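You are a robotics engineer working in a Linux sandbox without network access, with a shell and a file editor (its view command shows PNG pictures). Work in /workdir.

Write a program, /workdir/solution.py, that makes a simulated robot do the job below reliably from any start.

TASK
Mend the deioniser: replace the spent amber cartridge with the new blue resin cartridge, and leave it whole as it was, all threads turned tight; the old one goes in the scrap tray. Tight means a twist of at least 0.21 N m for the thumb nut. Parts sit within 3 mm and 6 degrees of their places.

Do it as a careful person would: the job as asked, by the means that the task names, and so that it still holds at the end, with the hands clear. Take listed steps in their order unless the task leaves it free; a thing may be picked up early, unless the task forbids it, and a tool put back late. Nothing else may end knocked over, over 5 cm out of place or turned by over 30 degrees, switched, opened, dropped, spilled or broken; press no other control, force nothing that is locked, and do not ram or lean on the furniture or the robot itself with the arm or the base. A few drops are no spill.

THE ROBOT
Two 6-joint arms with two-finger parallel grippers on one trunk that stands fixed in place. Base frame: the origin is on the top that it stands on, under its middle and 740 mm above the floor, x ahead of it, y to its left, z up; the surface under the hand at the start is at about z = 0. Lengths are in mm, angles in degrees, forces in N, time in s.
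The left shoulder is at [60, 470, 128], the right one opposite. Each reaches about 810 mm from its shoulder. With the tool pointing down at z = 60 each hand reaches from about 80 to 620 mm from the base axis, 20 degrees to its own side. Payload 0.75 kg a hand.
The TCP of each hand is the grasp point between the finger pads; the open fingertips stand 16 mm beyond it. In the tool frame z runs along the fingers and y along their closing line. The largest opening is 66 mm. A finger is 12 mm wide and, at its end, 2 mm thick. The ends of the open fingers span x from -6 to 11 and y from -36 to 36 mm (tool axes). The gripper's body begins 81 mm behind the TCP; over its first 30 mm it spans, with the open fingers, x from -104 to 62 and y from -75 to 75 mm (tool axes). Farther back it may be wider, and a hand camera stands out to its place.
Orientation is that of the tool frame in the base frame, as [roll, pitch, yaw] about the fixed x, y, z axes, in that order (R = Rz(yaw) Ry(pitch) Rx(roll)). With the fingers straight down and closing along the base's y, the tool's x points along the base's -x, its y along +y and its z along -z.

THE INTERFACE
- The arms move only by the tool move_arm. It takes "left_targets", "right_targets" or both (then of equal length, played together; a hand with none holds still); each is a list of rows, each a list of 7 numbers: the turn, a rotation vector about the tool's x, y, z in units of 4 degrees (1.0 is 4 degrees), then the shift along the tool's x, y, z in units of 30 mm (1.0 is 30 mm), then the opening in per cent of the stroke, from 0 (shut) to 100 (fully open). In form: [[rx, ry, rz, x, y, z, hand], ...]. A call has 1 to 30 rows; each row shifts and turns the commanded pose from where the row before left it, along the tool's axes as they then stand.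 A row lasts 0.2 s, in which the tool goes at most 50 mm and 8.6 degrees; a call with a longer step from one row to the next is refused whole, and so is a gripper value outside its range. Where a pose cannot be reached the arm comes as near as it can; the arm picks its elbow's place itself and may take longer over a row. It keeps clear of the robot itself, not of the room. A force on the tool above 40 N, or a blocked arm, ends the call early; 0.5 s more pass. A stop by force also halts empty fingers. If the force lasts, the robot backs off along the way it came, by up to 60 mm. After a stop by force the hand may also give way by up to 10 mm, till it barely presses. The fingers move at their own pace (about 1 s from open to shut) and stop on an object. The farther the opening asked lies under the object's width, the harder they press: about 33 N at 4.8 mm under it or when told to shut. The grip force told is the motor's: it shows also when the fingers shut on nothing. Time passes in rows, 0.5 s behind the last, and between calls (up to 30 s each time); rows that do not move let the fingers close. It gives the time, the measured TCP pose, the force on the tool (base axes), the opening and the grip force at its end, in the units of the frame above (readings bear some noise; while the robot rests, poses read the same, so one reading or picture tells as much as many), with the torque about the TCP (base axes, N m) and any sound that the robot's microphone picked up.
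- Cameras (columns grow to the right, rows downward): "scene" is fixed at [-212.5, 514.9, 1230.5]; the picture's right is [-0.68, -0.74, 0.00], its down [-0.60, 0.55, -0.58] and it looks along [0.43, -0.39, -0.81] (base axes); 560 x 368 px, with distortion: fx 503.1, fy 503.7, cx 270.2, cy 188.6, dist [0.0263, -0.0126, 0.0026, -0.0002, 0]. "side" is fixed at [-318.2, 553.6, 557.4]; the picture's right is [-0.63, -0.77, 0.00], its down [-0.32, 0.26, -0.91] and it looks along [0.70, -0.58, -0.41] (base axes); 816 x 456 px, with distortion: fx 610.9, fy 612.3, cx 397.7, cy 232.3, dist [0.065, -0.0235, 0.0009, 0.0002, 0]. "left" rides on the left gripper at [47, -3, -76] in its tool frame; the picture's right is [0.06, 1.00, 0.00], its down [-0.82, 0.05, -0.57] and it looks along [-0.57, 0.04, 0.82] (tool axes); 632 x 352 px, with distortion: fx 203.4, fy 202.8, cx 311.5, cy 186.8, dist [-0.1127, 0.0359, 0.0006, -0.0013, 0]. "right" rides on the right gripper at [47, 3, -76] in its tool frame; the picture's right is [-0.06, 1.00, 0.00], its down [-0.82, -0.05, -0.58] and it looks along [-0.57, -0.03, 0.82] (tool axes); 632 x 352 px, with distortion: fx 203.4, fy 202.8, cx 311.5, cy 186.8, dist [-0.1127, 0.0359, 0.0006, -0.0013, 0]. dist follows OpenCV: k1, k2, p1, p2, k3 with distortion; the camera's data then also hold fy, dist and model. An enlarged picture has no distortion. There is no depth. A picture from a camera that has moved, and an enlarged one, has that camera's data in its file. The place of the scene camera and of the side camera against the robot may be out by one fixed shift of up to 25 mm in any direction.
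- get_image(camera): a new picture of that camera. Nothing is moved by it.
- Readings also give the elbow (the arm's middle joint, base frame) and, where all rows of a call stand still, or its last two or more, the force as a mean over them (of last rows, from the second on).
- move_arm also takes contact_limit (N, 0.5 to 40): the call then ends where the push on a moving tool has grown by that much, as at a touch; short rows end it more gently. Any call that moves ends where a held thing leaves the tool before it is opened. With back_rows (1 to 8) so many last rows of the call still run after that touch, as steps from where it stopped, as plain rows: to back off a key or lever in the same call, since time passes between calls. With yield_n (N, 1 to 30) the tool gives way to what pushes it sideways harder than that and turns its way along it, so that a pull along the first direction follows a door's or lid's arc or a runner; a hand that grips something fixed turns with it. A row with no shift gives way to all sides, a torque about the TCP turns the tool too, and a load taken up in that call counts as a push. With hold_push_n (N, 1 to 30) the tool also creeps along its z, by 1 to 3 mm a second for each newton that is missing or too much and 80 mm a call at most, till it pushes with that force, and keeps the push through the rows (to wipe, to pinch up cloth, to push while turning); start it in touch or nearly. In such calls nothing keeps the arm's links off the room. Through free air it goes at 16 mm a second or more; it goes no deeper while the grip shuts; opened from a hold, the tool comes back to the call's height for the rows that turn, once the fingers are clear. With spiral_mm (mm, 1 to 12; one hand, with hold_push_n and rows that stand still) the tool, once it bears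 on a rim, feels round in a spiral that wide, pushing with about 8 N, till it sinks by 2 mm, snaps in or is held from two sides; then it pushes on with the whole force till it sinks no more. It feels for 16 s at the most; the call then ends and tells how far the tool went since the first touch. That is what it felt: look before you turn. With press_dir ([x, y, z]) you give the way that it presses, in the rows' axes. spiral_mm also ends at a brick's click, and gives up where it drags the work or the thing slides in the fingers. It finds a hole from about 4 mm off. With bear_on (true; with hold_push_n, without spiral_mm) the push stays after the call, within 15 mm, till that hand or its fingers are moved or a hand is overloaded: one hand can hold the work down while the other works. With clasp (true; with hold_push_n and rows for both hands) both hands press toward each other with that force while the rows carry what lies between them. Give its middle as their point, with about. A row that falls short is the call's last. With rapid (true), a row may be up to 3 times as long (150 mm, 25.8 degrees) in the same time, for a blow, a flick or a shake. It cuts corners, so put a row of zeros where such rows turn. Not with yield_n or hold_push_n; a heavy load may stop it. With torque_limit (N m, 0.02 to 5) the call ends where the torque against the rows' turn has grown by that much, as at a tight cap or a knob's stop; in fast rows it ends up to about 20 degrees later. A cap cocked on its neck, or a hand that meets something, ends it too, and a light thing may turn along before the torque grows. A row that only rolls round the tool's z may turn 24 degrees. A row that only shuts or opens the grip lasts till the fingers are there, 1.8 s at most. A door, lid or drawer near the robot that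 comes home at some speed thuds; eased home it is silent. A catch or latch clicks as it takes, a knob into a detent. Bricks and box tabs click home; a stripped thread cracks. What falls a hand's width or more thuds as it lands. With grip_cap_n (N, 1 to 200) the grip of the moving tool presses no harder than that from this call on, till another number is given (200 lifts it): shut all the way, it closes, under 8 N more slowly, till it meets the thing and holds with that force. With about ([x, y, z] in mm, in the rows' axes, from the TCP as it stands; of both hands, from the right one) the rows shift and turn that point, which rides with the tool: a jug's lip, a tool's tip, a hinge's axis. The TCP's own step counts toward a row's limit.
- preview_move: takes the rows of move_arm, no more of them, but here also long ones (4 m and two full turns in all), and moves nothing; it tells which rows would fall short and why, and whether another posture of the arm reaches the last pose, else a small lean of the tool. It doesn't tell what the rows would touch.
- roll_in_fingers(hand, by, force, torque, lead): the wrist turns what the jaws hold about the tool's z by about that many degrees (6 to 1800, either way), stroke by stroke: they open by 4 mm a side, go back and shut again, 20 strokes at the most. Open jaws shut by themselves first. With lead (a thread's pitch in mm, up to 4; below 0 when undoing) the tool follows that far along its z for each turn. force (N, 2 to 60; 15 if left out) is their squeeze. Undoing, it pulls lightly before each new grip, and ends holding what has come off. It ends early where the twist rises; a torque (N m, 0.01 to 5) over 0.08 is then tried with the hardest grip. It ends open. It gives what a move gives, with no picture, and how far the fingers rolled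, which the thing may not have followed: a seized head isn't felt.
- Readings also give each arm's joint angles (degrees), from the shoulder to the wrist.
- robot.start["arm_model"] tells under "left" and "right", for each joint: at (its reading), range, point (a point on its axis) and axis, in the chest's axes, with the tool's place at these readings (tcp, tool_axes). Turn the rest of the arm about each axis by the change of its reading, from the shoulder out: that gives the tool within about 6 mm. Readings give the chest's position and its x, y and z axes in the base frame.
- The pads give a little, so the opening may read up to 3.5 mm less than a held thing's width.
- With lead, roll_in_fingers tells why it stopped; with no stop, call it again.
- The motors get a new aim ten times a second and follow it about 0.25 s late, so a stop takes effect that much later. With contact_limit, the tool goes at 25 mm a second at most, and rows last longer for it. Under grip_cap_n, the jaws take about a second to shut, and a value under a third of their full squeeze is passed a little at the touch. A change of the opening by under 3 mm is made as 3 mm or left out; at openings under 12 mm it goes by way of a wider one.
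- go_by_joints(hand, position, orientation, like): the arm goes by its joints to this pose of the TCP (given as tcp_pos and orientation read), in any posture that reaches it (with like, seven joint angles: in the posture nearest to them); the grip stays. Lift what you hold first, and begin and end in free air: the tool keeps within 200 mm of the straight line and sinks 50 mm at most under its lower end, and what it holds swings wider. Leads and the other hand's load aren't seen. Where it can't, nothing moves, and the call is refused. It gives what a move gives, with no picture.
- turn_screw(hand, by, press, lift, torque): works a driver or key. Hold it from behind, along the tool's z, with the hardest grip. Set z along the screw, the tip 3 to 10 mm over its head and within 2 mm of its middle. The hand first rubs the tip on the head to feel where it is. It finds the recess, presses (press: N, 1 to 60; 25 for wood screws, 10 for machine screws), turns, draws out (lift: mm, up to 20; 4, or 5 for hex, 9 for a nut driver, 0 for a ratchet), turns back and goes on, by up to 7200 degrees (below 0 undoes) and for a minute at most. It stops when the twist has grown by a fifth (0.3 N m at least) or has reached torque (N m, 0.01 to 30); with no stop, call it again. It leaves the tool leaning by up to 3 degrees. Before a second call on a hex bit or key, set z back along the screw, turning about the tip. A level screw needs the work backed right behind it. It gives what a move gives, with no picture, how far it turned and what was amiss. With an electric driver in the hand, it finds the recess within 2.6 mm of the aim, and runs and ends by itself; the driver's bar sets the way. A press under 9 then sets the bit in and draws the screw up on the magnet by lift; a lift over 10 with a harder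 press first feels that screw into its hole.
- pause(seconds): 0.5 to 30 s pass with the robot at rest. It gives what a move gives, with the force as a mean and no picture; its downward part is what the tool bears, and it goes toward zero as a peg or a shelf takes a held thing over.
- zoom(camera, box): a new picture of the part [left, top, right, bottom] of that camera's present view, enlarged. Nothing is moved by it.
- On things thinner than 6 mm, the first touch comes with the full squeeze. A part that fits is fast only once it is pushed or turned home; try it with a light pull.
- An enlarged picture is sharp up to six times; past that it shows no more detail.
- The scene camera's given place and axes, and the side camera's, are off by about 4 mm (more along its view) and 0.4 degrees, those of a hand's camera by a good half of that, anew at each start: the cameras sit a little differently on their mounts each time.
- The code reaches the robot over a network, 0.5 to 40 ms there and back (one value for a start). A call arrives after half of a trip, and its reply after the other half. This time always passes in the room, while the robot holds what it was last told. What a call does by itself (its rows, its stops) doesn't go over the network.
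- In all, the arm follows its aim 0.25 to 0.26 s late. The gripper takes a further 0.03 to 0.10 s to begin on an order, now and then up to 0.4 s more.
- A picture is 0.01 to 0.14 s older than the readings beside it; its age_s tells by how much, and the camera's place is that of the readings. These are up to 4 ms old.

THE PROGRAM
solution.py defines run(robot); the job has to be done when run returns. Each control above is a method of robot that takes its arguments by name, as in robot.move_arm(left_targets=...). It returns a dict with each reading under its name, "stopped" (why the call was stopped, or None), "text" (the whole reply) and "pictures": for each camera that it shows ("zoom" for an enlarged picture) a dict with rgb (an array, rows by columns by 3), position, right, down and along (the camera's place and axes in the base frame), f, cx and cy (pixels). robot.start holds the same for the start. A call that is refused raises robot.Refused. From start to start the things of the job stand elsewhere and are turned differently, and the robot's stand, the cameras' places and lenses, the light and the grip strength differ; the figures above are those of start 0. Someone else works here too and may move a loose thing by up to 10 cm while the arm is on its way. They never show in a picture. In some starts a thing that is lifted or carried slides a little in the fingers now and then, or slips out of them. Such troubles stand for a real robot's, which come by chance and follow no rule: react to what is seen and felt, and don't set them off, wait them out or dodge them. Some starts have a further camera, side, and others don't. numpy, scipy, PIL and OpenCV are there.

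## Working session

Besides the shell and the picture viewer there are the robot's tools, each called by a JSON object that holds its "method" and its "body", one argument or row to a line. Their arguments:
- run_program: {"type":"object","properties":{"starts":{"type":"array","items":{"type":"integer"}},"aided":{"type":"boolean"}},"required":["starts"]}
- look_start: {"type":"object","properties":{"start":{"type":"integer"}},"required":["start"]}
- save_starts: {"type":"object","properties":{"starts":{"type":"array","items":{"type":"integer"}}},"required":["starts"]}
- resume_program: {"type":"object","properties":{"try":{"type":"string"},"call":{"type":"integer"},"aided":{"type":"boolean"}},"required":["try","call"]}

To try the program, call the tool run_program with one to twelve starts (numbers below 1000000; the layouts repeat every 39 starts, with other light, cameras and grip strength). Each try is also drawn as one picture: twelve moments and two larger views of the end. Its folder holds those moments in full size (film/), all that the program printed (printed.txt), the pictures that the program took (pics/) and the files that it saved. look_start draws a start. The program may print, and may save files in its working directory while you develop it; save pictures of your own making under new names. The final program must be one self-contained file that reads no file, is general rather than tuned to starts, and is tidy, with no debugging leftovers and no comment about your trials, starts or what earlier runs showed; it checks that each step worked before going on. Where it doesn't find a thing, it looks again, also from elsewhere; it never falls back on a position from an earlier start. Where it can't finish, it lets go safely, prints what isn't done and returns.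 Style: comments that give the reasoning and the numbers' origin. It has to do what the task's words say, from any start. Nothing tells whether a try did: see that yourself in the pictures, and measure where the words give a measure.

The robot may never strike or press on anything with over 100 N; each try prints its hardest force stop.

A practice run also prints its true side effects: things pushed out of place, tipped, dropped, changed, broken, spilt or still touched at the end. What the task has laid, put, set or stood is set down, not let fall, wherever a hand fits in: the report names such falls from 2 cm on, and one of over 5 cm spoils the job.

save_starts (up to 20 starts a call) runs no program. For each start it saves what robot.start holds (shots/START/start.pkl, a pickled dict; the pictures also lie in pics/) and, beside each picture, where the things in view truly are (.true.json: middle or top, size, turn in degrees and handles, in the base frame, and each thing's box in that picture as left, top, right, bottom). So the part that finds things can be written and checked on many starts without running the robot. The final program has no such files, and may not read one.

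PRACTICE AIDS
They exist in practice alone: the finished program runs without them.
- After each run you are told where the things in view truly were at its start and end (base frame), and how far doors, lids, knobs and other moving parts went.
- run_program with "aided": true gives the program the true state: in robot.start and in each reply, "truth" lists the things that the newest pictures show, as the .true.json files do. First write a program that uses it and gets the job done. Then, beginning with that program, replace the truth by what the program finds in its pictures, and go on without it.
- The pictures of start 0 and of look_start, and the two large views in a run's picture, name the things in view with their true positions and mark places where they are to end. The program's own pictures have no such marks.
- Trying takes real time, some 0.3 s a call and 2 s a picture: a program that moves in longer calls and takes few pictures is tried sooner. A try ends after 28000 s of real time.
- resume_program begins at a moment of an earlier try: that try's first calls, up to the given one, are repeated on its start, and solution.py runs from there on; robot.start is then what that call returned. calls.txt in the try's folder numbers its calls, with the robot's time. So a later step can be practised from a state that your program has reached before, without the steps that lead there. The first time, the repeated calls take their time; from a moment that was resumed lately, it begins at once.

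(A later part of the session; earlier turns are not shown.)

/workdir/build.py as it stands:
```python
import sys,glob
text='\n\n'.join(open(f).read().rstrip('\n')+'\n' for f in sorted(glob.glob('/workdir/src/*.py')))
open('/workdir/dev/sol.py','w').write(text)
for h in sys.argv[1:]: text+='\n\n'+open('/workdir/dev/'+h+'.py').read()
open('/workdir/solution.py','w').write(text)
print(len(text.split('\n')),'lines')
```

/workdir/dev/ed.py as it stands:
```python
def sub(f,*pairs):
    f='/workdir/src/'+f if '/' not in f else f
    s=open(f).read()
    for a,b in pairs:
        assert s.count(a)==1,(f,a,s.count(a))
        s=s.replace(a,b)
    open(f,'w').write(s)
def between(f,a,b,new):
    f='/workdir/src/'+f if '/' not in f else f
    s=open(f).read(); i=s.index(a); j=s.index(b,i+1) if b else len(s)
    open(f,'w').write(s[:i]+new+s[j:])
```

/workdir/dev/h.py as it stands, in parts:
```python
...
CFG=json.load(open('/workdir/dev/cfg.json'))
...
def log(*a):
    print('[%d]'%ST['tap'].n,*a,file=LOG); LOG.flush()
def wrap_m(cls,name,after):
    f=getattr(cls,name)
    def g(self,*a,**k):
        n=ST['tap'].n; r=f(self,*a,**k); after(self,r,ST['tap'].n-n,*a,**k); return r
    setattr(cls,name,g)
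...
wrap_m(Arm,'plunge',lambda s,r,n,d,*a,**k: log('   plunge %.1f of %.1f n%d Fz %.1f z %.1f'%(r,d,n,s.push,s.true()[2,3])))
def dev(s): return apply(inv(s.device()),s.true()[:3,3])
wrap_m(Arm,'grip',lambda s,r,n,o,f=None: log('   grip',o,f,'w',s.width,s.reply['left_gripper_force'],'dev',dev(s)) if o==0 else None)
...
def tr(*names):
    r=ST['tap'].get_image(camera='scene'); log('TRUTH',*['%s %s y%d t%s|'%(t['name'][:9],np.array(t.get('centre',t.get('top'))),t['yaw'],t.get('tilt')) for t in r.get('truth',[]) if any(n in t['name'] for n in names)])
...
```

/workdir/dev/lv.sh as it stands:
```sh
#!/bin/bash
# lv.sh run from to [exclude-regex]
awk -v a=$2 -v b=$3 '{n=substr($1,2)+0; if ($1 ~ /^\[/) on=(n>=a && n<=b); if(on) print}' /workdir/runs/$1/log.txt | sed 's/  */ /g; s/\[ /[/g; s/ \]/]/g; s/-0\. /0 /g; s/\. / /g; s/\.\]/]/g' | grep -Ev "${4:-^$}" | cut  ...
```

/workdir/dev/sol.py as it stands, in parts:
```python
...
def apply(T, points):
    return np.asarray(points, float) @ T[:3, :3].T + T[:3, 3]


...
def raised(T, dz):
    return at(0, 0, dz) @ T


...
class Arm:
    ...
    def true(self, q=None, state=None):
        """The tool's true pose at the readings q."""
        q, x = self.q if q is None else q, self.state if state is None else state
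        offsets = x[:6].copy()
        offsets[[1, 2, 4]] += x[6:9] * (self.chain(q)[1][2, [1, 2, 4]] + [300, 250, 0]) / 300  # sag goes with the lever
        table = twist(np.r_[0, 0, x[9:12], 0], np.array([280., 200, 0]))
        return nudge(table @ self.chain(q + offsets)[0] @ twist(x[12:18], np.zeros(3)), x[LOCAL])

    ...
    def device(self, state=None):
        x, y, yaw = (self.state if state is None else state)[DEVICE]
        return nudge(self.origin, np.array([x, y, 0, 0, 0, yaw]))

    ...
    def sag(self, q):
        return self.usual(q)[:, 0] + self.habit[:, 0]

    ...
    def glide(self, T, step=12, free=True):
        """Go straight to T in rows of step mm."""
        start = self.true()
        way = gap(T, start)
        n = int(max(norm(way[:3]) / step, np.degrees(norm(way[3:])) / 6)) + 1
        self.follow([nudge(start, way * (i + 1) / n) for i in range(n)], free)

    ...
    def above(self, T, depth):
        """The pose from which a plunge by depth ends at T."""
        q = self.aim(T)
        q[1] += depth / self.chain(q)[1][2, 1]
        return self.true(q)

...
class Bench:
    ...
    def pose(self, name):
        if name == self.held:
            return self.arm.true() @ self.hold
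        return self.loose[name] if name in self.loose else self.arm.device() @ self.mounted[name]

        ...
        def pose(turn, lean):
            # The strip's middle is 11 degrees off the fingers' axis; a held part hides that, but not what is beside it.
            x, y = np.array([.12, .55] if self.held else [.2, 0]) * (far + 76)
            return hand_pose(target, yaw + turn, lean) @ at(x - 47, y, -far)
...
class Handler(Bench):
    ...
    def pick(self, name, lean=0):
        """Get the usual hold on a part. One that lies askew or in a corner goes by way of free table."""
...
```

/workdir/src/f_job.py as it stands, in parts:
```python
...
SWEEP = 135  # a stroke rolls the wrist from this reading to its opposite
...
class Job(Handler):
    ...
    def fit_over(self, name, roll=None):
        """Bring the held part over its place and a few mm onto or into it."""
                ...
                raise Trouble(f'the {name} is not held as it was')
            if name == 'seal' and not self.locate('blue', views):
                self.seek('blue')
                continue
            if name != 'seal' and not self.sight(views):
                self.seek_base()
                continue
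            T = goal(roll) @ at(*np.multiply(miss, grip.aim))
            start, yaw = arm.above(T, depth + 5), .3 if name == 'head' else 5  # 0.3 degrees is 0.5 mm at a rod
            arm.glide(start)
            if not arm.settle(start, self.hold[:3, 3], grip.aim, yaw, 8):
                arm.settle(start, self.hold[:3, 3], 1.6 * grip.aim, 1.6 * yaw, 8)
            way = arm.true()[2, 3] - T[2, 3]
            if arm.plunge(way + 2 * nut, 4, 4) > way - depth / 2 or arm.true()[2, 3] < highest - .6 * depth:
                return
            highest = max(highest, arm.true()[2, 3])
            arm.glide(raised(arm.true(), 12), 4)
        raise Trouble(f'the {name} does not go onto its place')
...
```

```bash
cd /workdir; dev/lv.sh 044_start64 289 420 "^ File|\^\^|^ self|^ try" | head -100
```

```text
[289] == STEP 6 move_seal
[290] travel [221.9 150.2 144.4] roll 5 r 358 err [-0.5 -1.4 -1.3 0.4 0.2 -0.3]
[293] sight [0.1 -0.5 0.4 0 0 0.1] sc 0.90/944 True 
[293] ex seal [0.1 -0.2 0.1 0 0 0] sc 0.94/120 
[296] settle True 2 [-0.1 0.7 0.2] [0.2 0.2 -0] 
[297] plunge 7.8 of 8.2 n1 Fz 1.5 z 111.4
[299] grip 0 18 w 26.3 15.9 dev [5.9 2.6 110.7]
[301] ex seal [0.3 -0.2 0.1 0 0 0] sc 0.93/79 
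[303] ex seal [-0.1 0 0.7 -0.1 -0.1 -0] sc 0.94/77 
[303] hold seal [6.3 0.1 17.7] [-0.8 0.2] True
[304] travel [277 391.6 117.8] roll 4 r 230 err [0.5 3 2.5 0.4 -0.1 -0.1]
[306] ex seal [0 0 0.6 0 0.1 -0] sc 0.92/104 
[306] hold seal [6.3 0.1 17.2] [-0.9 0.2] True
[306] ex blue [6.3 -2.1 0 -0.1 -0.2 -0] sc 0.66/177 
[313] settle True 6 [0.1 0.2 -0.6] [0.2 -0.4 -0.4] terr [-1.5 0.5 -1.8]
[317] plunge 8.2 of 12.7 n4 Fz 11.0 z 98.7
[319] travel [283.4 389.5 117.2] roll 4 r 237 err [-1 -1.1 -0.7 0.2 0.3 0.2]
[321] ex seal [0 0 -2.3 -0.1 -0.4 -0] sc 0.70/86 
[321] hold seal [6.3 0.1 19.5] [-0.5 0.2] True
[321] ex blue [-0.8 0.2 0 -0.1 -0.2 0] sc 0.75/208 
[322] settle True 0 [0 -0.3 -0.2] [0.1 0.1 -0.1] terr [-1.4 0.4 1.5]
[326] plunge 9.2 of 12.3 n4 Fz 8.2 z 99.7
[328] plunge 0.7 of 13.2 n1 Fz 10.1 z 98.3
[328] press_home 8.5
[328] XX Traceback (most recent call last):
 raise Trouble('the seal is cocked on the spigot')
<run_path>.Trouble: the seal is cocked on the spigot

[329] TRUTH deioniser [219 152 67] y-88 t0| carbon ca [216 210 64] y-88 t0| cartridge [216 210 95] y-88 t0| blue resi [284 389 43] y61 t5| cartridge [288 388 83] y-47 t21
[331] grip 0 None w 26.6 16.2 dev [-230.2 85.6 98.5]
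[333] travel [282.8 389.5 119.5] roll 4 r 236 err [-1.5 -4.1 -2.2 0 0.3 -0.5]
[335] ex seal [0 0.1 1.2 0 0 0] sc 0.37/48 of 3 first 0.28 total None
[335] ex seal [-1.9 0.4 -2.1 2.8 11.1 0.1] sc 0.66/83 of 3 first 0.57 total [-2.4 0.5 3]
[335] hold seal [8.7 0 16.5] [-11.9 0.2] True
[335] ex blue [1 -0.1 0 -0.1 -0.2 -0] sc 0.70/186 
[338] settle True 2 [-0.3 -0.2 -0.1] [-0.3 0.1 -1.4] terr [-0.2 0.5 -0.4]
[341] plunge 7.3 of 12.2 n3 Fz 7.3 z 99.8
[343] travel [283 389.7 117.1] roll 4 r 236 err [0 -0.8 0.1 0.1 0 0.3]
[345] ex seal [0 0 -0.2 0 0.1 0] sc 0.65/82 
[345] hold seal [8.7 0 16.6] [-11.9 0.2] True
[345] ex blue [0.4 -0.1 0 -0.1 0 0] sc 0.74/203 
[347] settle True 1 [-0.1 -0.2 1.4] [0 -0.4 1.4] terr [0.1 0.6 -0]
[350] plunge 5.0 of 10.7 n3 Fz 7.3 z 100.8
[352] travel [283.3 389.5 117.3] roll 4 r 237 err [-0.2 -0.1 -0.9 0.3 0.5 -0.3]
[354] ex seal [-0.1 0 0.5 0 0.2 0] sc 0.65/81 
[354] hold seal [8.7 -0.1 16.1] [-12.1 0.2] True
[354] ex blue [0.2 0.1 0.1 -0.1 -0.1 0] sc 0.68/189 
[363] settle False 8 [-0.7 -0.7 0] [0.1 0.6 1.7] terr [-0.2 0.9 -0.4]
[371] settle False 8 [-0.7 -0.5 -0.1] [0.1 0.5 2] terr [-0.2 0.7 -0.5]
[375] plunge 7.5 of 12.2 n4 Fz 10.6 z 99.4
[377] travel [283.7 389.6 116.8] roll 4 r 237 err [0.5 0.7 0 0.1 0.4 -0.1]
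[379] ex seal [0.1 0 -0.5 0.1 0.2 0] sc 0.43/54 of 3 first 0.43 total None
[379] ex seal [-0.3 0.2 0.2 1.6 6.2 0] sc 0.62/77 of 3 first 0.62 total [-0.6 0.3 0.2]
[379] hold seal [9.3 0 15.8] [-18.4 0.2] True
[379] ex blue [-0.4 0.4 0 -0.1 -0.1 0] sc 0.76/208 
[381] settle True 1 [-0.2 0.1 0.1] [0.4 0.3 -0.6] terr [-0.6 0.7 -0]
[384] plunge 7.1 of 12.1 n3 Fz 7.2 z 99.7
[386] travel [282.1 390.2 116.8] roll 4 r 235 err [-0.1 0 0.8 0.1 0.3 0.1]
[388] ex seal [0 0.1 0 0.1 0.3 0] sc 0.61/76 of 3 first 0.61 total [0 0.1 -0]
[388] hold seal [9.3 0.1 15.8] [-18.7 0.2] True
[388] ex blue [0.4 0.1 0.1 0 0 0] sc 0.79/201 
[391] settle True 2 [0 0.2 1.1] [0 -0.4 0.6] terr [-0.2 0.3 0.3]
[394] plunge 6.0 of 11.0 n3 Fz 7.2 z 100.3
[396] travel [282.3 390.3 116.8] roll 4 r 236 err [-0.8 -0.1 0 0 0 0.4]
[398] ex seal [0 0 0.1 0 0.2 0] sc 0.60/74 of 3 first 0.60 total [0 0 0.1]
[398] hold seal [9.3 0.1 15.7] [-18.8 0.3] True
[398] ex blue [-0.1 -0.1 0.1 0 0 0] sc 0.73/188 
[399] settle True 0 [0.2 0.3 0.1] [0 0 0.2] terr [0 1.1 0.4]
[403] plunge 8.1 of 12.1 n4 Fz 8.9 z 99.0
[405] travel [282.2 390.2 116.8] roll 4 r 236 err [0.1 0.9 -0.8 0.1 0.3 0.2]
[407] ex seal [0.1 0 -0.2 0 0.1 0] sc 0.60/74 of 3 first 0.60 total [0.1 0 -0.2]
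[407] hold seal [9.3 0.1 15.9] [-18.9 0.3] True
[407] ex blue [0.9 -0.2 0 0 -0.1 0] sc 0.75/196 
[412] settle True 4 [-0.1 0.4 -0.3] [0.2 0.2 -0] terr [-0.2 0.2 0]
[416] plunge 6.7 of 12.5 n4 Fz 8.3 z 101.0
[418] travel [283.1 389.9 117] roll 4 r 236 err [0.7 1.3 0.3 0.1 -0.2 0.3]
[420] ex seal [-0.2 0 0.5 0 0.2 0] sc 0.61/75 of 3 first 0.61 total [-0.2 0 0.5]
[420] hold seal [9.3 0.1 15.3] [-19.1 0.3] True
[420] ex blue [-0.4 -0.3 0 0 0 0] sc 0.71/184 
```

```bash
cd /workdir; for r in 035_start1 035_start3 035_start5 037_start10 037_start19 037_start5 038_start16 040_start10 040_start23 040_start27 044_start69 044_start72 044_start77; do echo -n "$r: "; awk '/STEP 6/{on=1} /STEP 7/{on=0} on' runs/$r/log.txt | grep -E "plunge|press_home|ex blue|grip 0" | tail -n +2 | sed 's/  */ /g; s/\[[0-9]*\] //; s/ex blue \[.*\] sc/B/; s/plunge/P/; s/grip 0 18//; s/dev.*//' | head -9| tr '\n' '|' | cut -c1-250; echo; done; grep terr runs/044_start69/log.txt | sed 's/  */ /g; s/settle.*terr//' | tr '\n' ' '; echo; grep terr runs/044_start72/log.txt | sed 's/  */ /g; s/settle.*terr//' | tr '\n' ' ';echo; grep terr runs/044_start77/log.txt | sed 's/  */ /g; s/settle.*terr//' | tr '\n' ' '; dev/lv.sh 044_start64 420 525 "^ File|\^\^|^ self|^ try|ex blue|ex seal|settle|travel" | tail -32
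```

```text
035_start1:  w 26.4 16.5 |B 0.73/209|P 6.4 of 12.1 n3 Fz 11.3 z 99.6|B 0.74/207|P 6.6 of 11.2 n3 Fz 10.3 z 100.0|B 0.72/206|P 6.7 of 11.3 n3 Fz 11.3 z 100.6|B 0.71/196|P 12.5 of 13.0 n5 Fz 2.1 z 96.2|

035_start3:  w 26.5 15.8 |B 0.25/70|B 0.88/242|P 14.7 of 13.8 n5 Fz -0.7 z 93.3|P 3.7 of 8.3 n3 Fz 8.4 z 87.8|press_home 0.7|B 0.89/323|

035_start5:  w 26.4 16.1 |B 0.14/40|B 0.67/190|P 4.4 of 11.3 n3 Fz 10.6 z 100.5|B 0.69/197|P 5.7 of 12.2 n3 Fz 7.9 z 100.3|B 0.76/220|P 12.4 of 13.0 n4 Fz 0.4 z 94.9|P 2.5 of 7.9 n3 Fz 11.4 z 88.7|

037_start10:  w 26.5 15.7 |B 0.74/221 |P 12.4 of 11.9 n4 Fz 0.9 z 96.0|P 2.9 of 6.7 n3 Fz 9.0 z 89.2|press_home -0.2|B 0.76/289 |

037_start19:  w 26.9 15.6 |B 0.79/230 |P 11.3 of 11.8 n4 Fz -0.3 z 100.4|P 8.2 of 8.4 n4 Fz 1.7 z 89.0|press_home -3.8|B 0.78/295 |

037_start5:  w 26.4 15.2 |B 0.73/190 of 9 first 0.07 total [ 4.3 -12.6 -0. ]|P 13.7 of 12.5 n5 Fz 0.6 z 97.6|P 9.3 of 9.8 n6 Fz 8.4 z 88.3|press_home -3.4|B 0.78/297 |

038_start16: 
040_start10:  w 26.5 16.4 |B 0.76/218 |P 7.9 of 12.1 n4 Fz 9.5 z 101.7|B 0.75/215 |P 12.0 of 11.9 n4 Fz -1.1 z 99.1|P 5.5 of 6.8 n5 Fz 8.4 z 89.4|press_home -2.7|B 0.78/297 |

040_start23:  w 27.1 15.9 |B 0.80/237 |P 7.7 of 12.3 n4 Fz 8.2 z 99.1|B 0.79/230 |P 13.0 of 13.0 n5 Fz 2.3 z 96.1|P 5.1 of 7.3 n3 Fz 8.8 z 87.3|press_home -1.7|B 0.77/291 |

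040_start27:  w 26.6 15.7 |B 0.79/210 |P 12.7 of 12.3 n5 Fz 1.3 z 98.6|P 7.2 of 7.8 n3 Fz 4.2 z 88.7|press_home -3.3|B 0.80/307 |

044_start69:  w 26.4 15.7 |B 0.70/208 |P 12.2 of 12.4 n4 Fz 0.7 z 95.5|P 4.0 of 8.5 n4 Fz 9.3 z 88.8|press_home 0.5|B 0.77/297 |

044_start72:  w 26.4 16.1 |B 0.63/183 |P 13.4 of 12.3 n5 Fz 0.8 z 94.4|P 5.6 of 9.9 n5 Fz 12.1 z 88.8|press_home 0.2|B 0.65/252 |

044_start77:  w 26.5 15.4 |B 0.78/207 |P 13.2 of 13.5 n5 Fz -0.4 z 97.1|P 2.9 of 7.6 n2 Fz 8.0 z 90.4|press_home 0.7|B 0.77/309 |

[312]  [-12.6 -5.5 0. ] [379]  [ 1.8 13.1 0.9] [414]  [ 4.6 12.3 -1. ] [451]  [ 1.5 11.1 -0.2] [490]  [ 5.5 12.5 0.7] [532]  [ -3.2 -11.7 1.3] [532]  [ -3.2 -11.7 1.3] [625]  [ -7. -12.5 1.1] 
[307]  [-1.1 -2.4 0.1] [367]  [-1.5 2.6 1.7] [405]  [-1.4 2.6 -0.6] [439]  [-2.7 -0.3 0.8] [476]  [-3. 0.5 0.6] [519]  [ 1.2 -1.7 -0.7] [615]  [ 1.4 -1.5 -1. ] 
[312]  [-9.7 -0.8 -0.9] [373]  [-12.5 -5.8 -0. ] [414]  [-16.1 -1.5 -2.7] [449]  [ 6.1 -12.5 0.4] [487]  [ 5.1 -13.6 0.9] [523]  [ 8.7 10.3 -0.6] [634]  [12.6 8. -0.6] [420] hold seal [9.3 0.1 15.3] [-19.1 0.3] True
[426] plunge 6.2 of 11.8 n3 Fz 9.4 z 100.1
[430] hold seal [9.3 0.1 16] [-19 0.3] True
[441] plunge 6.3 of 11.5 n3 Fz 7.8 z 100.9
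[445] hold seal [9.3 0.1 15.7] [-19 0.3] True
[456] plunge 7.2 of 11.9 n4 Fz 7.9 z 99.6
[460] hold seal [9.3 0.1 16.3] [-19.1 0.3] True
[470] plunge 7.3 of 11.5 n4 Fz 9.5 z 100.3
[471] XX Traceback (most recent call last):
 raise Trouble(f'the {name} does not go onto its place')
<run_path>.Trouble: the seal does not go onto its place

[472] TRUTH deioniser [219 152 67] y-88 t0| carbon ca [216 210 64] y-88 t0| cartridge [216 210 95] y-88 t0| blue resi [282 389 42] y60 t0| cartridge [285 389 96] y-45 t10
[474] grip 0 None w 26.6 15.8 dev [-230.7 78.6 112.6]
[477] hold seal [9.3 0.1 16] [-19 0.3] True
[479] plunge 2.5 of 10.6 n1 Fz 19.6 z 20.3
[489] plunge 9.2 of 8.8 n2 Fz 0.4 z 18.8
[491] grip 0 2 w 24.9 3.4 dev [-51.7 -118.9 18.9]
[495] hold seal [3.1 -0.2 18.3] [0.4 -0.6] True
[498] hold seal [3.1 -0.2 19.5] [0.7 -0.6] True
[512] plunge 11.3 of 11.8 n5 Fz 1.8 z 97.4
[517] plunge 5.5 of 8.5 n4 Fz 11.3 z 88.9
[517] press_home -1.0
[522] == STEP 7 scrap
[524] search tray [(array([280 , -127.9]), 98)]
[524] SOUGHT tray [280 -127.9 -1] False
```

```bash
cd /workdir; python - <<'E'
import sys; sys.path.insert(0,'dev')
from ed import *
sub('f_job.py',
("""            start, yaw = arm.above(T, depth + 5), .3 if name == 'head' else 5  # 0.3 degrees is 0.5 mm at a rod
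""","""            start = arm.above(raised(T, depth - 1.5), 6.5)  # the plunge is an arc; it has to be true just past the chamfers
            yaw = .3 if name == 'head' else 5  # 0.3 degrees is 0.5 mm at a rod
"""))
s=open('dev/h.py').read()
s=s.replace("def dev(s):","""def sent(s,r,n,aims,*a,**k):
    if CFG.get('q')==2 and ST['job'].held: j=ST['job']; log('      send dev',apply(inv(s.device()),j.pose(j.held)[:3,3]),'F',np.array(s.reply['left_wrist_force']),'%.1f'%s.push,'lag',np.degrees(aims[-1]-s.q-s.sag(s.q)).round(2).tolist(),'q',np.degrees(s.q).round(2).tolist())
wrap_m(Arm,'send',sent)
def dev(s):""")
open('dev/h.py','w').write(s)
E
cat > dev/x5.py <<'E'
def extra(job):
    arm=job.arm; name='nut 2'
    job.pick(name)
    for i in range(4):
        job.fit_over(name,SWEEP); tr('thumb','pressure')
        arm.glide(raised(arm.true(),14),4)
E
echo '{"draw":0,"resume":"044_start69/step14.pkl","last":14,"q":2}' > dev/cfg.json; python build.py h x5
```

```text
1817 lines
```

{"method": "resume_program", "body": {
  "try": "044_start69",
  "call": 604,
  "aided": true
}}

```text
start 69: the program ran to its end; ended at 831 s after 75 calls; force stops 0; side effects: di nut1 is still touched; picture: runs/045_start69/film.png
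truly, at the start (base frame, mm): deioniser base middle [413.0, 181.0, 67.0], turned -88.0 degrees; carbon cartridge middle [411.0, 239.0, 64.0], turned -88.0 degrees; blue resin cartridge middle [303.0, 136.0, 42.0], turned 34.0 degrees; fine filter cartridge middle [415.0, 123.0, 64.0], turned -88.0 degrees; deioniser head middle [413.0, 181.0, 105.0], turned -88.0 degrees; pressure sleeve middle [409.0, 281.0, 118.0], turned -88.0 degrees; pressure sleeve middle [417.0, 81.0, 118.0], turned -88.0 degrees; thumb nut middle [409.0, 281.0, 131.0], turned -88.0 degrees; thumb nut middle [417.0, 81.0, 131.0], turned -88.0 degrees; spent amber cartridge middle [413.0, 181.0, 64.0], turned -88.0 degrees; spent tray top [240.0, -35.0, 4.0], turned -122.0 degrees; scrap tray middle [240.0, -35.0, 12.0], turned -122.0 degrees; oxygen probe middle [270.0, -235.0, 37.0], turned -90.0 degrees; leaflet middle [574.0, 202.0, 133.0], turned -90.0 degrees; turbidity probe middle [315.0, -235.0, 37.0], turned -90.0 degrees; acidity probe middle [360.0, -235.0, 37.0], turned -90.0 degrees
truly, at the end (base frame, mm): deioniser base middle [413.0, 181.0, 67.0], turned -88.0 degrees; carbon cartridge middle [411.0, 239.0, 64.0], turned -87.0 degrees; blue resin cartridge middle [412.0, 181.0, 64.0], turned 51.0 degrees; fine filter cartridge middle [415.0, 123.0, 64.0], turned -88.0 degrees; deioniser head middle [413.0, 181.0, 105.0], turned -88.0 degrees; pressure sleeve middle [409.0, 281.0, 118.0], turned -91.0 degrees; pressure sleeve middle [417.0, 82.0, 118.0], turned -87.0 degrees; thumb nut middle [409.0, 281.0, 131.0], turned -55.0 degrees; thumb nut middle [417.0, 81.0, 145.0], turned 69.0 degrees; spent amber cartridge middle [219.0, -7.0, 46.0], turned -122.0 degrees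; spent tray top [240.0, -35.0, 4.0], turned -122.0 degrees; leaflet middle [574.0, 202.0, 133.0], turned -90.0 degrees; scrap tray middle [240.0, -35.0, 12.0], turned -122.0 degrees; sealing ring middle [265.0, -430.0, 16.0], turned -90.0 degrees; battery middle [298.0, -305.0, 30.0], turned -90.0 degrees; battery middle [252.0, -305.0, 30.0], turned -90.0 degrees
real 65 s cpu 5
```

```bash
cd /workdir; dev/lv.sh 045_start69 618 700 "ex nut|sight|hold" | cut -c1-175 | head -80
```

```text
[620] send dev [91.1 -1.6 155.1] F [6.3 -7.6 2.7] 2.7 lag [-0.29, -0.66, 1.31, -0.66, -0.46, 0.59] q [44.99, 35.09, 48.03, 3.83, 97.63, 140.47]
[620] travel [428.9 99 171.8] roll 137 r 523 err [1.5 2.9 -5.3 0.8 0.1 1.1]
[623] send dev [103.4 -0.4 140.7] F [-5 6.7 -2.1] -2.1 lag [0.28, 0.8, 0.27, -0.17, -0.15, 0.34] q [45.84, 37.34, 46.78, 3.66, 96.29, 141.63]
[624] send dev [101 0.6 142.9] F [-5.1 4.7 -1.8] -1.8 lag [-0.03, 0.9, 0.39, 0.17, 0.13, 0.28] q [45.87, 37.32, 46.38, 2.98, 96.91, 141.83]
[625] send dev [100.2 0.2 142.5] F [-3.6 4.5 -0.9] -0.9 lag [-0.01, 0.88, 0.46, 0.09, -0.05, 0.33] q [45.89, 37.61, 45.92, 2.89, 97.53, 141.57]
[626] send dev [100.6 1.8 140.9] F [-7.5 7.9 -4.1] -4.1 lag [0.03, 0.6, 0.8, 0.17, -0.37, 0.17] q [45.86, 38.24, 45.12, 2.72, 97.9, 142.44]
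[627] send dev [101.7 1.9 143.6] F [1.6 -1.2 1.7] 1.7 lag [-0.01, 0.56, 0.66, 0.21, -0.27, 0.4] q [45.86, 37.35, 46.18, 2.87, 96.72, 142.11]
[628] send dev [99 -0.9 138.2] F [4.9 -5.1 1.6] 1.6 lag [-0.01, -0.09, 0.49, 0.16, -0.24, 0.22] q [45.87, 37.43, 47.07, 2.94, 96.95, 142.03]
[629] send dev [98.5 -1.1 137.2] F [-4.7 3.9 -1.2] -1.2 lag [-0.0, 0.81, -0.38, 0.06, 0.04, -0.08] q [45.87, 37.33, 47.45, 2.88, 96.76, 142.11]
[630] send dev [98.5 -0.3 137.7] F [-2.4 2.8 -0.7] -0.7 lag [0.05, 0.77, -0.18, 0.04, 0.0, 0.45] q [45.83, 37.17, 47.64, 2.84, 96.46, 142.05]
[631] send dev [99.4 -0.6 139.1] F [0.3 -0.6 2.2] 2.2 lag [-0.05, 0.99, -0.38, 0.23, 0.27, 0.02] q [45.87, 36.81, 48.02, 2.94, 95.96, 142.68]
[631] settle False 8 [0.5 -0.5 0] [-0.1 0.1 -0.3] terr [-6.8 -12.8 0.9]
[631] settle True 0 [0.5 -0.5 0] [-0.1 0.1 -0.3] terr [-6.8 -12.8 0.9]
[632] send dev [100.1 -0.8 134.3] F [0.1 -0.9 1.8] 1.8 lag [-0.02, 0.88, -0.24, -0.12, 0.28, -0.01] q [45.89, 37.19, 48.26, 3.06, 95.68, 142.69]
[633] send dev [98.7 -0.2 129.3] F [-3.3 3.7 -1.9] -1.9 lag [0.02, 0.63, -0.26, 0.15, 0.14, 0.04] q [45.85, 37.71, 48.28, 2.79, 95.82, 142.64]
[634] send dev [98.7 -0.3 129.3] F [0.8 -0.3 4.1] 4.1 lag [0.01, 0.81, -0.3, 0.15, 0.16, 0.04] q [45.86, 37.69, 48.31, 2.79, 95.81, 142.64]
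[635] send dev [98.7 -0.3 129.3] F [-0.3 0.4 3.7] 3.7 lag [0.01, 0.98, -0.3, 0.15, 0.16, 0.04] q [45.86, 37.69, 48.31, 2.79, 95.81, 142.64]
[636] send dev [98.7 -0.2 129.3] F [2.6 -1.4 7.4] 7.4 lag [-0.02, 1.21, -0.43, 0.23, 0.29, 0.02] q [45.89, 37.62, 48.45, 2.71, 95.68, 142.66]
[636] plunge 9.8 of 10.6 n5 Fz 7.4 z 151.7
[637] TRUTH pressure [409 281 118] y-91 t0| pressure [417 82 118] y-87 t0| thumb nut [409 281 131] y-55 t0| thumb nut [417 81 138] y73 t0|
[638] send dev [97.4 -0.9 136.8] F [-5.4 5.8 -4.4] -4.4 lag [0.03, 0.6, -1.08, 0.04, 0.42, 0.02] q [45.87, 38.26, 45.86, 2.67, 98.34, 142.66]
[639] send dev [88.1 -0.1 149.2] F [8 -8.6 3.4] 3.4 lag [-0.33, -0.94, 0.71, 0.32, -0.31, -0.56] q [45.04, 35.66, 48.08, 2.9, 97.95, 141.84]
[639] travel [428.9 98.9 172.3] roll 138 r 523 err [0.1 0.2 0.7 -0.2 0 -0.3]
[642] send dev [99.9 -0.5 138.4] F [-7.8 7.7 -3.8] -3.8 lag [0.26, 0.52, -0.01, 0.03, -0.58, 0.28] q [45.93, 37.47, 46.96, 2.93, 96.87, 142.38]
[642] settle True 0 [0.5 0 0.7] [-0.3 -0.3 0] terr [-6.4 -12.8 0.5]
[643] send dev [101 0.5 135.6] F [-1.4 1 0.3] 0.3 lag [-0.03, 0.97, -0.0, 0.08, 0.37, -0.0] q [45.96, 37.77, 46.97, 2.85, 96.5, 142.38]
[644] send dev [101.1 0.8 134.7] F [0.6 -1.2 2.1] 2.1 lag [-0.02, 1.34, -0.36, 0.1, 0.77, 0.03] q [45.95, 37.68, 47.32, 2.83, 96.1, 142.35]
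[645] send dev [99 -0.1 129.6] F [-6.6 5.1 0.3] 0.3 lag [0.03, 0.93, -0.13, 0.16, -0.01, 0.05] q [45.9, 38.35, 47.09, 2.77, 96.88, 142.33]
[646] send dev [98.9 -0.2 129.6] F [-0.7 0.4 4.9] 4.9 lag [0.03, 1.14, -0.21, 0.16, 0.02, 0.05] q [45.9, 38.31, 47.17, 2.77, 96.85, 142.33]
[647] send dev [98.9 -0.2 129.6] F [2 -1.4 9.1] 9.1 lag [0.03, 1.3, -0.21, 0.16, 0.02, 0.05] q [45.9, 38.31, 47.17, 2.77, 96.85, 142.33]
[647] plunge 8.8 of 9.9 n5 Fz 9.1 z 152.0
[648] TRUTH pressure [409 281 118] y-91 t0| pressure [417 82 118] y-87 t0| thumb nut [409 281 131] y-55 t0| thumb nut [417 81 138] y72 t0|
[649] send dev [98.8 -0.3 140.1] F [-8.1 7.5 -4] -4.0 lag [0.01, 0.84, -1.08, -0.03, 0.55, 0.0] q [45.89, 38.79, 44.29, 2.8, 99.38, 142.34]
[650] send dev [87.3 0.9 150] F [8.4 -8.3 1.7] 1.7 lag [-0.18, -0.82, 0.62, 0.04, -0.17, -0.31] q [44.84, 35.54, 48.15, 3.09, 97.93, 141.45]
[650] travel [428.7 98.9 172.3] roll 138 r 522 err [-0.9 -0.8 -0.1 0.1 -0.1 -0.1]
[653] send dev [100.1 1.4 140.2] F [-2.3 3.1 -1.2] -1.2 lag [0.32, 0.84, -0.44, -0.06, -0.05, 0.37] q [45.96, 37.58, 46.35, 2.54, 97.06, 142.39]
[654] send dev [99.9 -1 136.9] F [6.8 -6.2 2.2] 2.2 lag [-0.03, 0.03, 0.27, 0.1, 0.14, 0.39] q [45.99, 37.54, 47.05, 2.89, 96.92, 142.54]
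[655] send dev [100.4 -0.1 140.3] F [-2.7 4.1 -0.5] -0.5 lag [-0.02, 0.94, -0.01, 0.13, 0.23, 0.34] q [46.02, 37.17, 47.06, 2.74, 96.65, 142.74]
[655] settle True 2 [0.1 0.4 -1.2] [0.4 0.2 -0.3] terr [-7 -13 0.7]
[656] send dev [100.1 -0.3 134.9] F [-6.5 7.6 -3.1] -3.1 lag [-0.01, 0.66, 0.05, 0.04, -0.16, -0.11] q [46.03, 37.78, 47.01, 2.7, 96.81, 142.85]
[657] send dev [100.7 0.4 134.6] F [-1.1 1.2 0] 0.0 lag [0.05, 1.01, -0.14, -0.06, 0.26, -0.14] q [45.97, 37.7, 47.2, 2.8, 96.39, 142.89]
[658] send dev [100.3 0.2 131.9] F [-4.4 3.8 -0.3] -0.3 lag [0.03, 0.96, -0.1, 0.02, 0.1, -0.16] q [45.99, 38.02, 47.16, 2.72, 96.55, 142.9]
[659] send dev [99.2 -0.1 129.2] F [-7.3 8.3 -1.5] -1.5 lag [0.03, 0.8, 0.16, 0.15, -0.39, -0.17] q [45.99, 38.46, 46.9, 2.59, 97.04, 142.92]
[660] send dev [99.1 -0.1 129.2] F [-4.2 4.7 0.9] 0.9 lag [0.04, 0.99, 0.12, 0.15, -0.37, -0.17] q [45.98, 38.43, 46.94, 2.59, 97.02, 142.91]
[661] send dev [99.1 -0.1 129.2] F [-1.6 2.7 5.9] 5.9 lag [0.04, 1.15, 0.12, 0.15, -0.37, -0.17] q [45.98, 38.43, 46.94, 2.59, 97.02, 142.91]
[662] send dev [99.2 -0.1 129.2] F [-3 3.9 6.3] 6.3 lag [0.03, 1.29, 0.16, 0.15, -0.39, -0.17] q [45.99, 38.46, 46.9, 2.59, 97.04, 142.92]
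[663] send dev [99.1 -0.1 129.2] F [-1.6 2.2 8.3] 8.3 lag [0.04, 1.48, 0.12, 0.15, -0.37, -0.17] q [45.98, 38.43, 46.94, 2.59, 97.02, 142.91]
[663] plunge 11.1 of 11.8 n8 Fz 8.3 z 152.1
[664] TRUTH pressure [409 281 118] y-91 t0| pressure [417 82 118] y-87 t0| thumb nut [409 281 131] y-55 t0| thumb nut [417 81 138] y72 t0|
[665] send dev [98.9 -0.2 136.9] F [-4.1 5.6 -3.7] -3.7 lag [-0.04, 0.29, -0.78, 0.12, 0.25, 0.04] q [46.02, 39.49, 43.6, 2.48, 99.97, 142.87]
[666] send dev [88.8 -1.3 151.8] F [7.9 -8.3 1.3] 1.3 lag [-0.45, -0.74, 0.71, 0.34, -0.29, -0.43] q [45.47, 35.93, 47.04, 2.28, 99.01, 141.74]
[666] travel [428.7 98.8 172.8] roll 138 r 523 err [1.4 0.9 -1.8 -0.2 0.3 0.1]
[669] send dev [99.7 0.2 140.1] F [-7 8.7 -4.1] -4.1 lag [0.28, 0.87, -0.52, 0.3, -0.21, 0.39] q [46.09, 37.63, 46.38, 2.37, 97.36, 142.41]
[669] settle True 0 [-0.3 -0.3 -1] [0 0.2 0.1] terr [-6.8 -13.3 1]
[670] send dev [99.5 0.1 136.1] F [-3.9 3.2 -1.6] -1.6 lag [-0.03, 0.74, 0.17, 0.07, -0.23, -0.03] q [46.12, 38.15, 46.21, 2.3, 97.59, 142.44]
[671] send dev [99.5 0.1 133.2] F [-4.4 4 -1.2] -1.2 lag [-0.04, 0.81, -0.03, 0.11, -0.04, -0.03] q [46.13, 38.36, 46.41, 2.26, 97.4, 142.44]
[672] send dev [99.7 0.5 131.8] F [0.1 0.6 1.9] 1.9 lag [-0.03, 0.99, -0.13, 0.11, 0.15, -0.01] q [46.12, 38.45, 46.51, 2.26, 97.21, 142.42]
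[673] send dev [99.6 0.4 129.6] F [-7.1 6.7 -1.2] -1.2 lag [-0.01, 0.85, 0.2, 0.06, -0.18, -0.01] q [46.1, 38.87, 46.19, 2.31, 97.54, 142.42]
[674] send dev [99.6 0.4 129.6] F [-2.1 2.4 3.6] 3.6 lag [-0.01, 1.01, 0.2, 0.06, -0.18, -0.01] q [46.1, 38.87, 46.19, 2.31, 97.54, 142.42]
[675] send dev [99.6 0.4 129.5] F [0.2 0.1 6.6] 6.6 lag [-0.01, 1.18, 0.17, 0.06, -0.16, -0.01] q [46.1, 38.86, 46.21, 2.31, 97.52, 142.42]
[676] send dev [99.6 0.4 129.6] F [-4.3 4.2 6.2] 6.2 lag [-0.01, 1.34, 0.2, 0.06, -0.18, -0.01] q [46.1, 38.87, 46.19, 2.31, 97.54, 142.42]
[677] send dev [99.6 0.4 129.6] F [-3 3 7.7] 7.7 lag [-0.01, 1.5, 0.2, 0.06, -0.18, -0.01] q [46.1, 38.87, 46.19, 2.31, 97.54, 142.42]
[677] plunge 10.5 of 11.6 n8 Fz 7.7 z 152.0
[678] TRUTH pressure [409 281 118] y-91 t0| pressure [417 82 118] y-87 t0| thumb nut [409 281 131] y-55 t0| thumb nut [417 81 138] y70 t0|
[679] send dev [99.6 0.3 136.6] F [-3.1 4.3 -4.4] -4.4 lag [-0.04, 0.08, -0.61, 0.1, 0.14, -0.07] q [46.14, 40.16, 42.54, 2.21, 100.69, 142.48]
```

```bash
cd /workdir; for r in 037_start10 037_start19 037_start5 040_start10 040_start23 044_start64 044_start69 044_start72 044_start77; do for s in 13 14; do echo -n "$r $s: "; awk "/STEP $s /{on=1} /STEP $((s+1)) /{on=0} on" runs/$r/log.txt | grep -E "grip 0|roll [0-9-]* q7" | tail -n +2 | sed 's/  */ /g; s/.*dev //; s/\[ /[/; s/ \]/]/' | head -7| tr -d '\n' | cut -c1-200; echo; done; done; dev/lv.sh 044_start69 688 699 "^ File|\^\^|^ self|^ try"; grep -h "settle" runs/044*/log.txt | awk '{print $3,$4}' | sort | uniq -c | tr '\n' ';'
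```

```text
037_start10 13: 
037_start10 14: 
037_start19 13: [99.8 1.1 152.2][101.4 0.8 152.1] [100.5 -0.4 151.9] [99.9 0.9 152.2][101.4 1. 152.2] [100.5 -0.1 151.9] [99.7 0.9 149.9]

037_start19 14: [99.6 1.3 144.1] [99.8 1.5 144.1] [100. 1.4 144.3] [100.2 1.6 144.3] [100.4 1.7 144.2] [100.7 1.7 144.2] [100.8 1.6 144.1] 

037_start5 13: [99.9 -0.8 149.5][99.9 0.5 149.] [100.8 -0.5 148.7] [100.2 -1.8 152.1][99.2 1. 151.5] [101.3 0. 151.3] [99.8 -0.6 151.3]

037_start5 14: [99.9 0.5 143.5] [100. 0.7 143.5] [100.2 0.8 143.4] [100.4 0.9 143.4] [100.5 0.8 143.4] [100.6 0.9 143.3] [100.6 0.9 143.3] 

040_start10 13: [-101.6 -0.6 150.3][-100.1 0.1 150.] [-100.6 -1.2 149.9] [-100.6 0.2 150.2][-100. -0.8 149.9] [-101.1 -0.6 149.7] [-100.2 0.5 150.2]

040_start10 14: [99.3 -0.2 148.7][100. -0.8 148.6] [99.1 -1. 148.4] [100.3 -0. 152.4][100.1 -1.2 152.2] [99.1 0. 151.8] [102.6 0.9 148.3]

040_start23 13: [-100. -0. 153.7][-98.5 1.2 153.6] [-98.1 -1.1 153.2] [-98.1 -0.3 150.8][-99.3 0.1 150.6] [-98.2 0.6 150.6] [-98.7 -0.3 150.9]

040_start23 14: [104.3 -2.5 155.][99.4 -2.1 154.6] [102.5 0.1 154.7] [103.3 -2.6 151.7][100. -2.2 151.8] [102.2 -0.3 151.9] [103.8 -2.5 148.8]

044_start64 13: [-102.1 -0.3 150.5][-98.5 0.7 150.8] [-100. -1.9 150.1] [-100.1 -0.6 151.][-99.8 0.1 150.8] [-99.6 -0.6 150.5] [-100. -0.6 151.4]

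044_start64 14: [99.9 -0.3 151.2][100.3 0.3 151.] [100.7 -0.4 150.7] [100.4 -0.5 151.8][100.5 0.1 151.5] [100.8 -0.6 151.3] [101.2 -0.9 151.6]

044_start69 13: [-101.1 0.3 152.3][-99.8 0.3 151.9] [-100.9 -0.4 151.7] [-101.1 0.5 152.][-100. 0.4 151.7] [-100.9 -0.3 151.4] [-101.2 0.4 151.7]

044_start69 14: [104. 3.2 154.][106.5 3.3 156.] [107.2 5. 158.] [99.2 0.2 149.2]

044_start72 13: [-97.9 0.5 152.2][-100.6 -0.8 151.7] [-99.4 1.7 151.8] [-98.6 -0.1 152.2][-100.5 -0.5 151.8] [-99.6 1.7 151.6] [-98.6 0.3 152.]

044_start72 14: [100.5 0.4 150.9][99.7 1. 150.8] [100.6 1.2 150.7] [100.6 0.4 152.3][99.8 0.8 152.1] [100.7 1. 151.9] [99.9 0.4 150.7]

044_start77 13: [-99.6 0. 151.1][-100.2 -0.2 151.1] [-99.9 0.7 151.] [-98.8 1. 151.5][-100. -0.9 151.4] [-100.4 1.4 151.3] [-98.5 1.2 151.8]

044_start77 14: [100.5 0.4 152.][99.6 0.4 151.7] [100.5 1.7 151.4] [101.1 0.6 152.3][99.4 0.2 152.] [100.2 1.7 151.8] [100.7 0.5 152.4]

[688] search nut 2 [(array([291.6, -129.1]), 90)]
[689] travel [340 380 300] roll 37 r 293 err [0.2 0.9 0.9 0.3 -0.3 0.1]
[690] search nut 2 [(array([675.7, 168.1]), 0), (array([669.1, 171.7]), 0)]
[691] travel [300 260 300] roll -108 r 318 err [-0.7 -0.3 -0.2 0 0.2 -0.3]
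[692] search nut 2 []
[692] XX Traceback (most recent call last):
 n=ST['tap'].n; r=f(self,*a,**k); after(self,r,ST['tap'].n-n,*a,**k); return r
 raise Trouble(f'the {name} was not found again')
<run_path>.Trouble: the nut 2 was not found again

[693] TRUTH deioniser [413 181 67] y-88 t0| carbon ca [411 239 64] y-87 t0| blue resi [412 181 64] y51 t0| fine filt [415 123 64] y-88 t0| deioniser [413 181 105] y-88 t0
[697] !! stopped in row 25 (left hand): the force on the tool passed its limit at 40 N (the readings are from after the stop); the commanded pose is now the measured one 
[697] XX le "solution.py", line 1291, in pick
 n=ST['tap'].n; r=f(self,*a,**k); after(self,r,ST['tap'].n-n,*a,**k); return r
 arm.follow(path)
 raise Trouble(stopped)
<run_path>.Trouble: stopped in row 25 (left hand): the force on the tool passed its limit at 40 N (the readings are from after the stop); the commanded pose is now the me

[698] TRUTH deioniser [413 181 67] y-88 t0| carbon ca [411 239 64] y-87 t0| blue resi [412 181 64] y51 t0| fine filt [415 123 64] y-88 t0| deioniser [413 181 105] y-88 t0
      2 False 3;      2 False 6;      5 False 8;     93 True 0;     50 True 1;     32 True 2;     19 True 3;     10 True 4;      3 True 5;      4 True 6;      1 True 7;
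```

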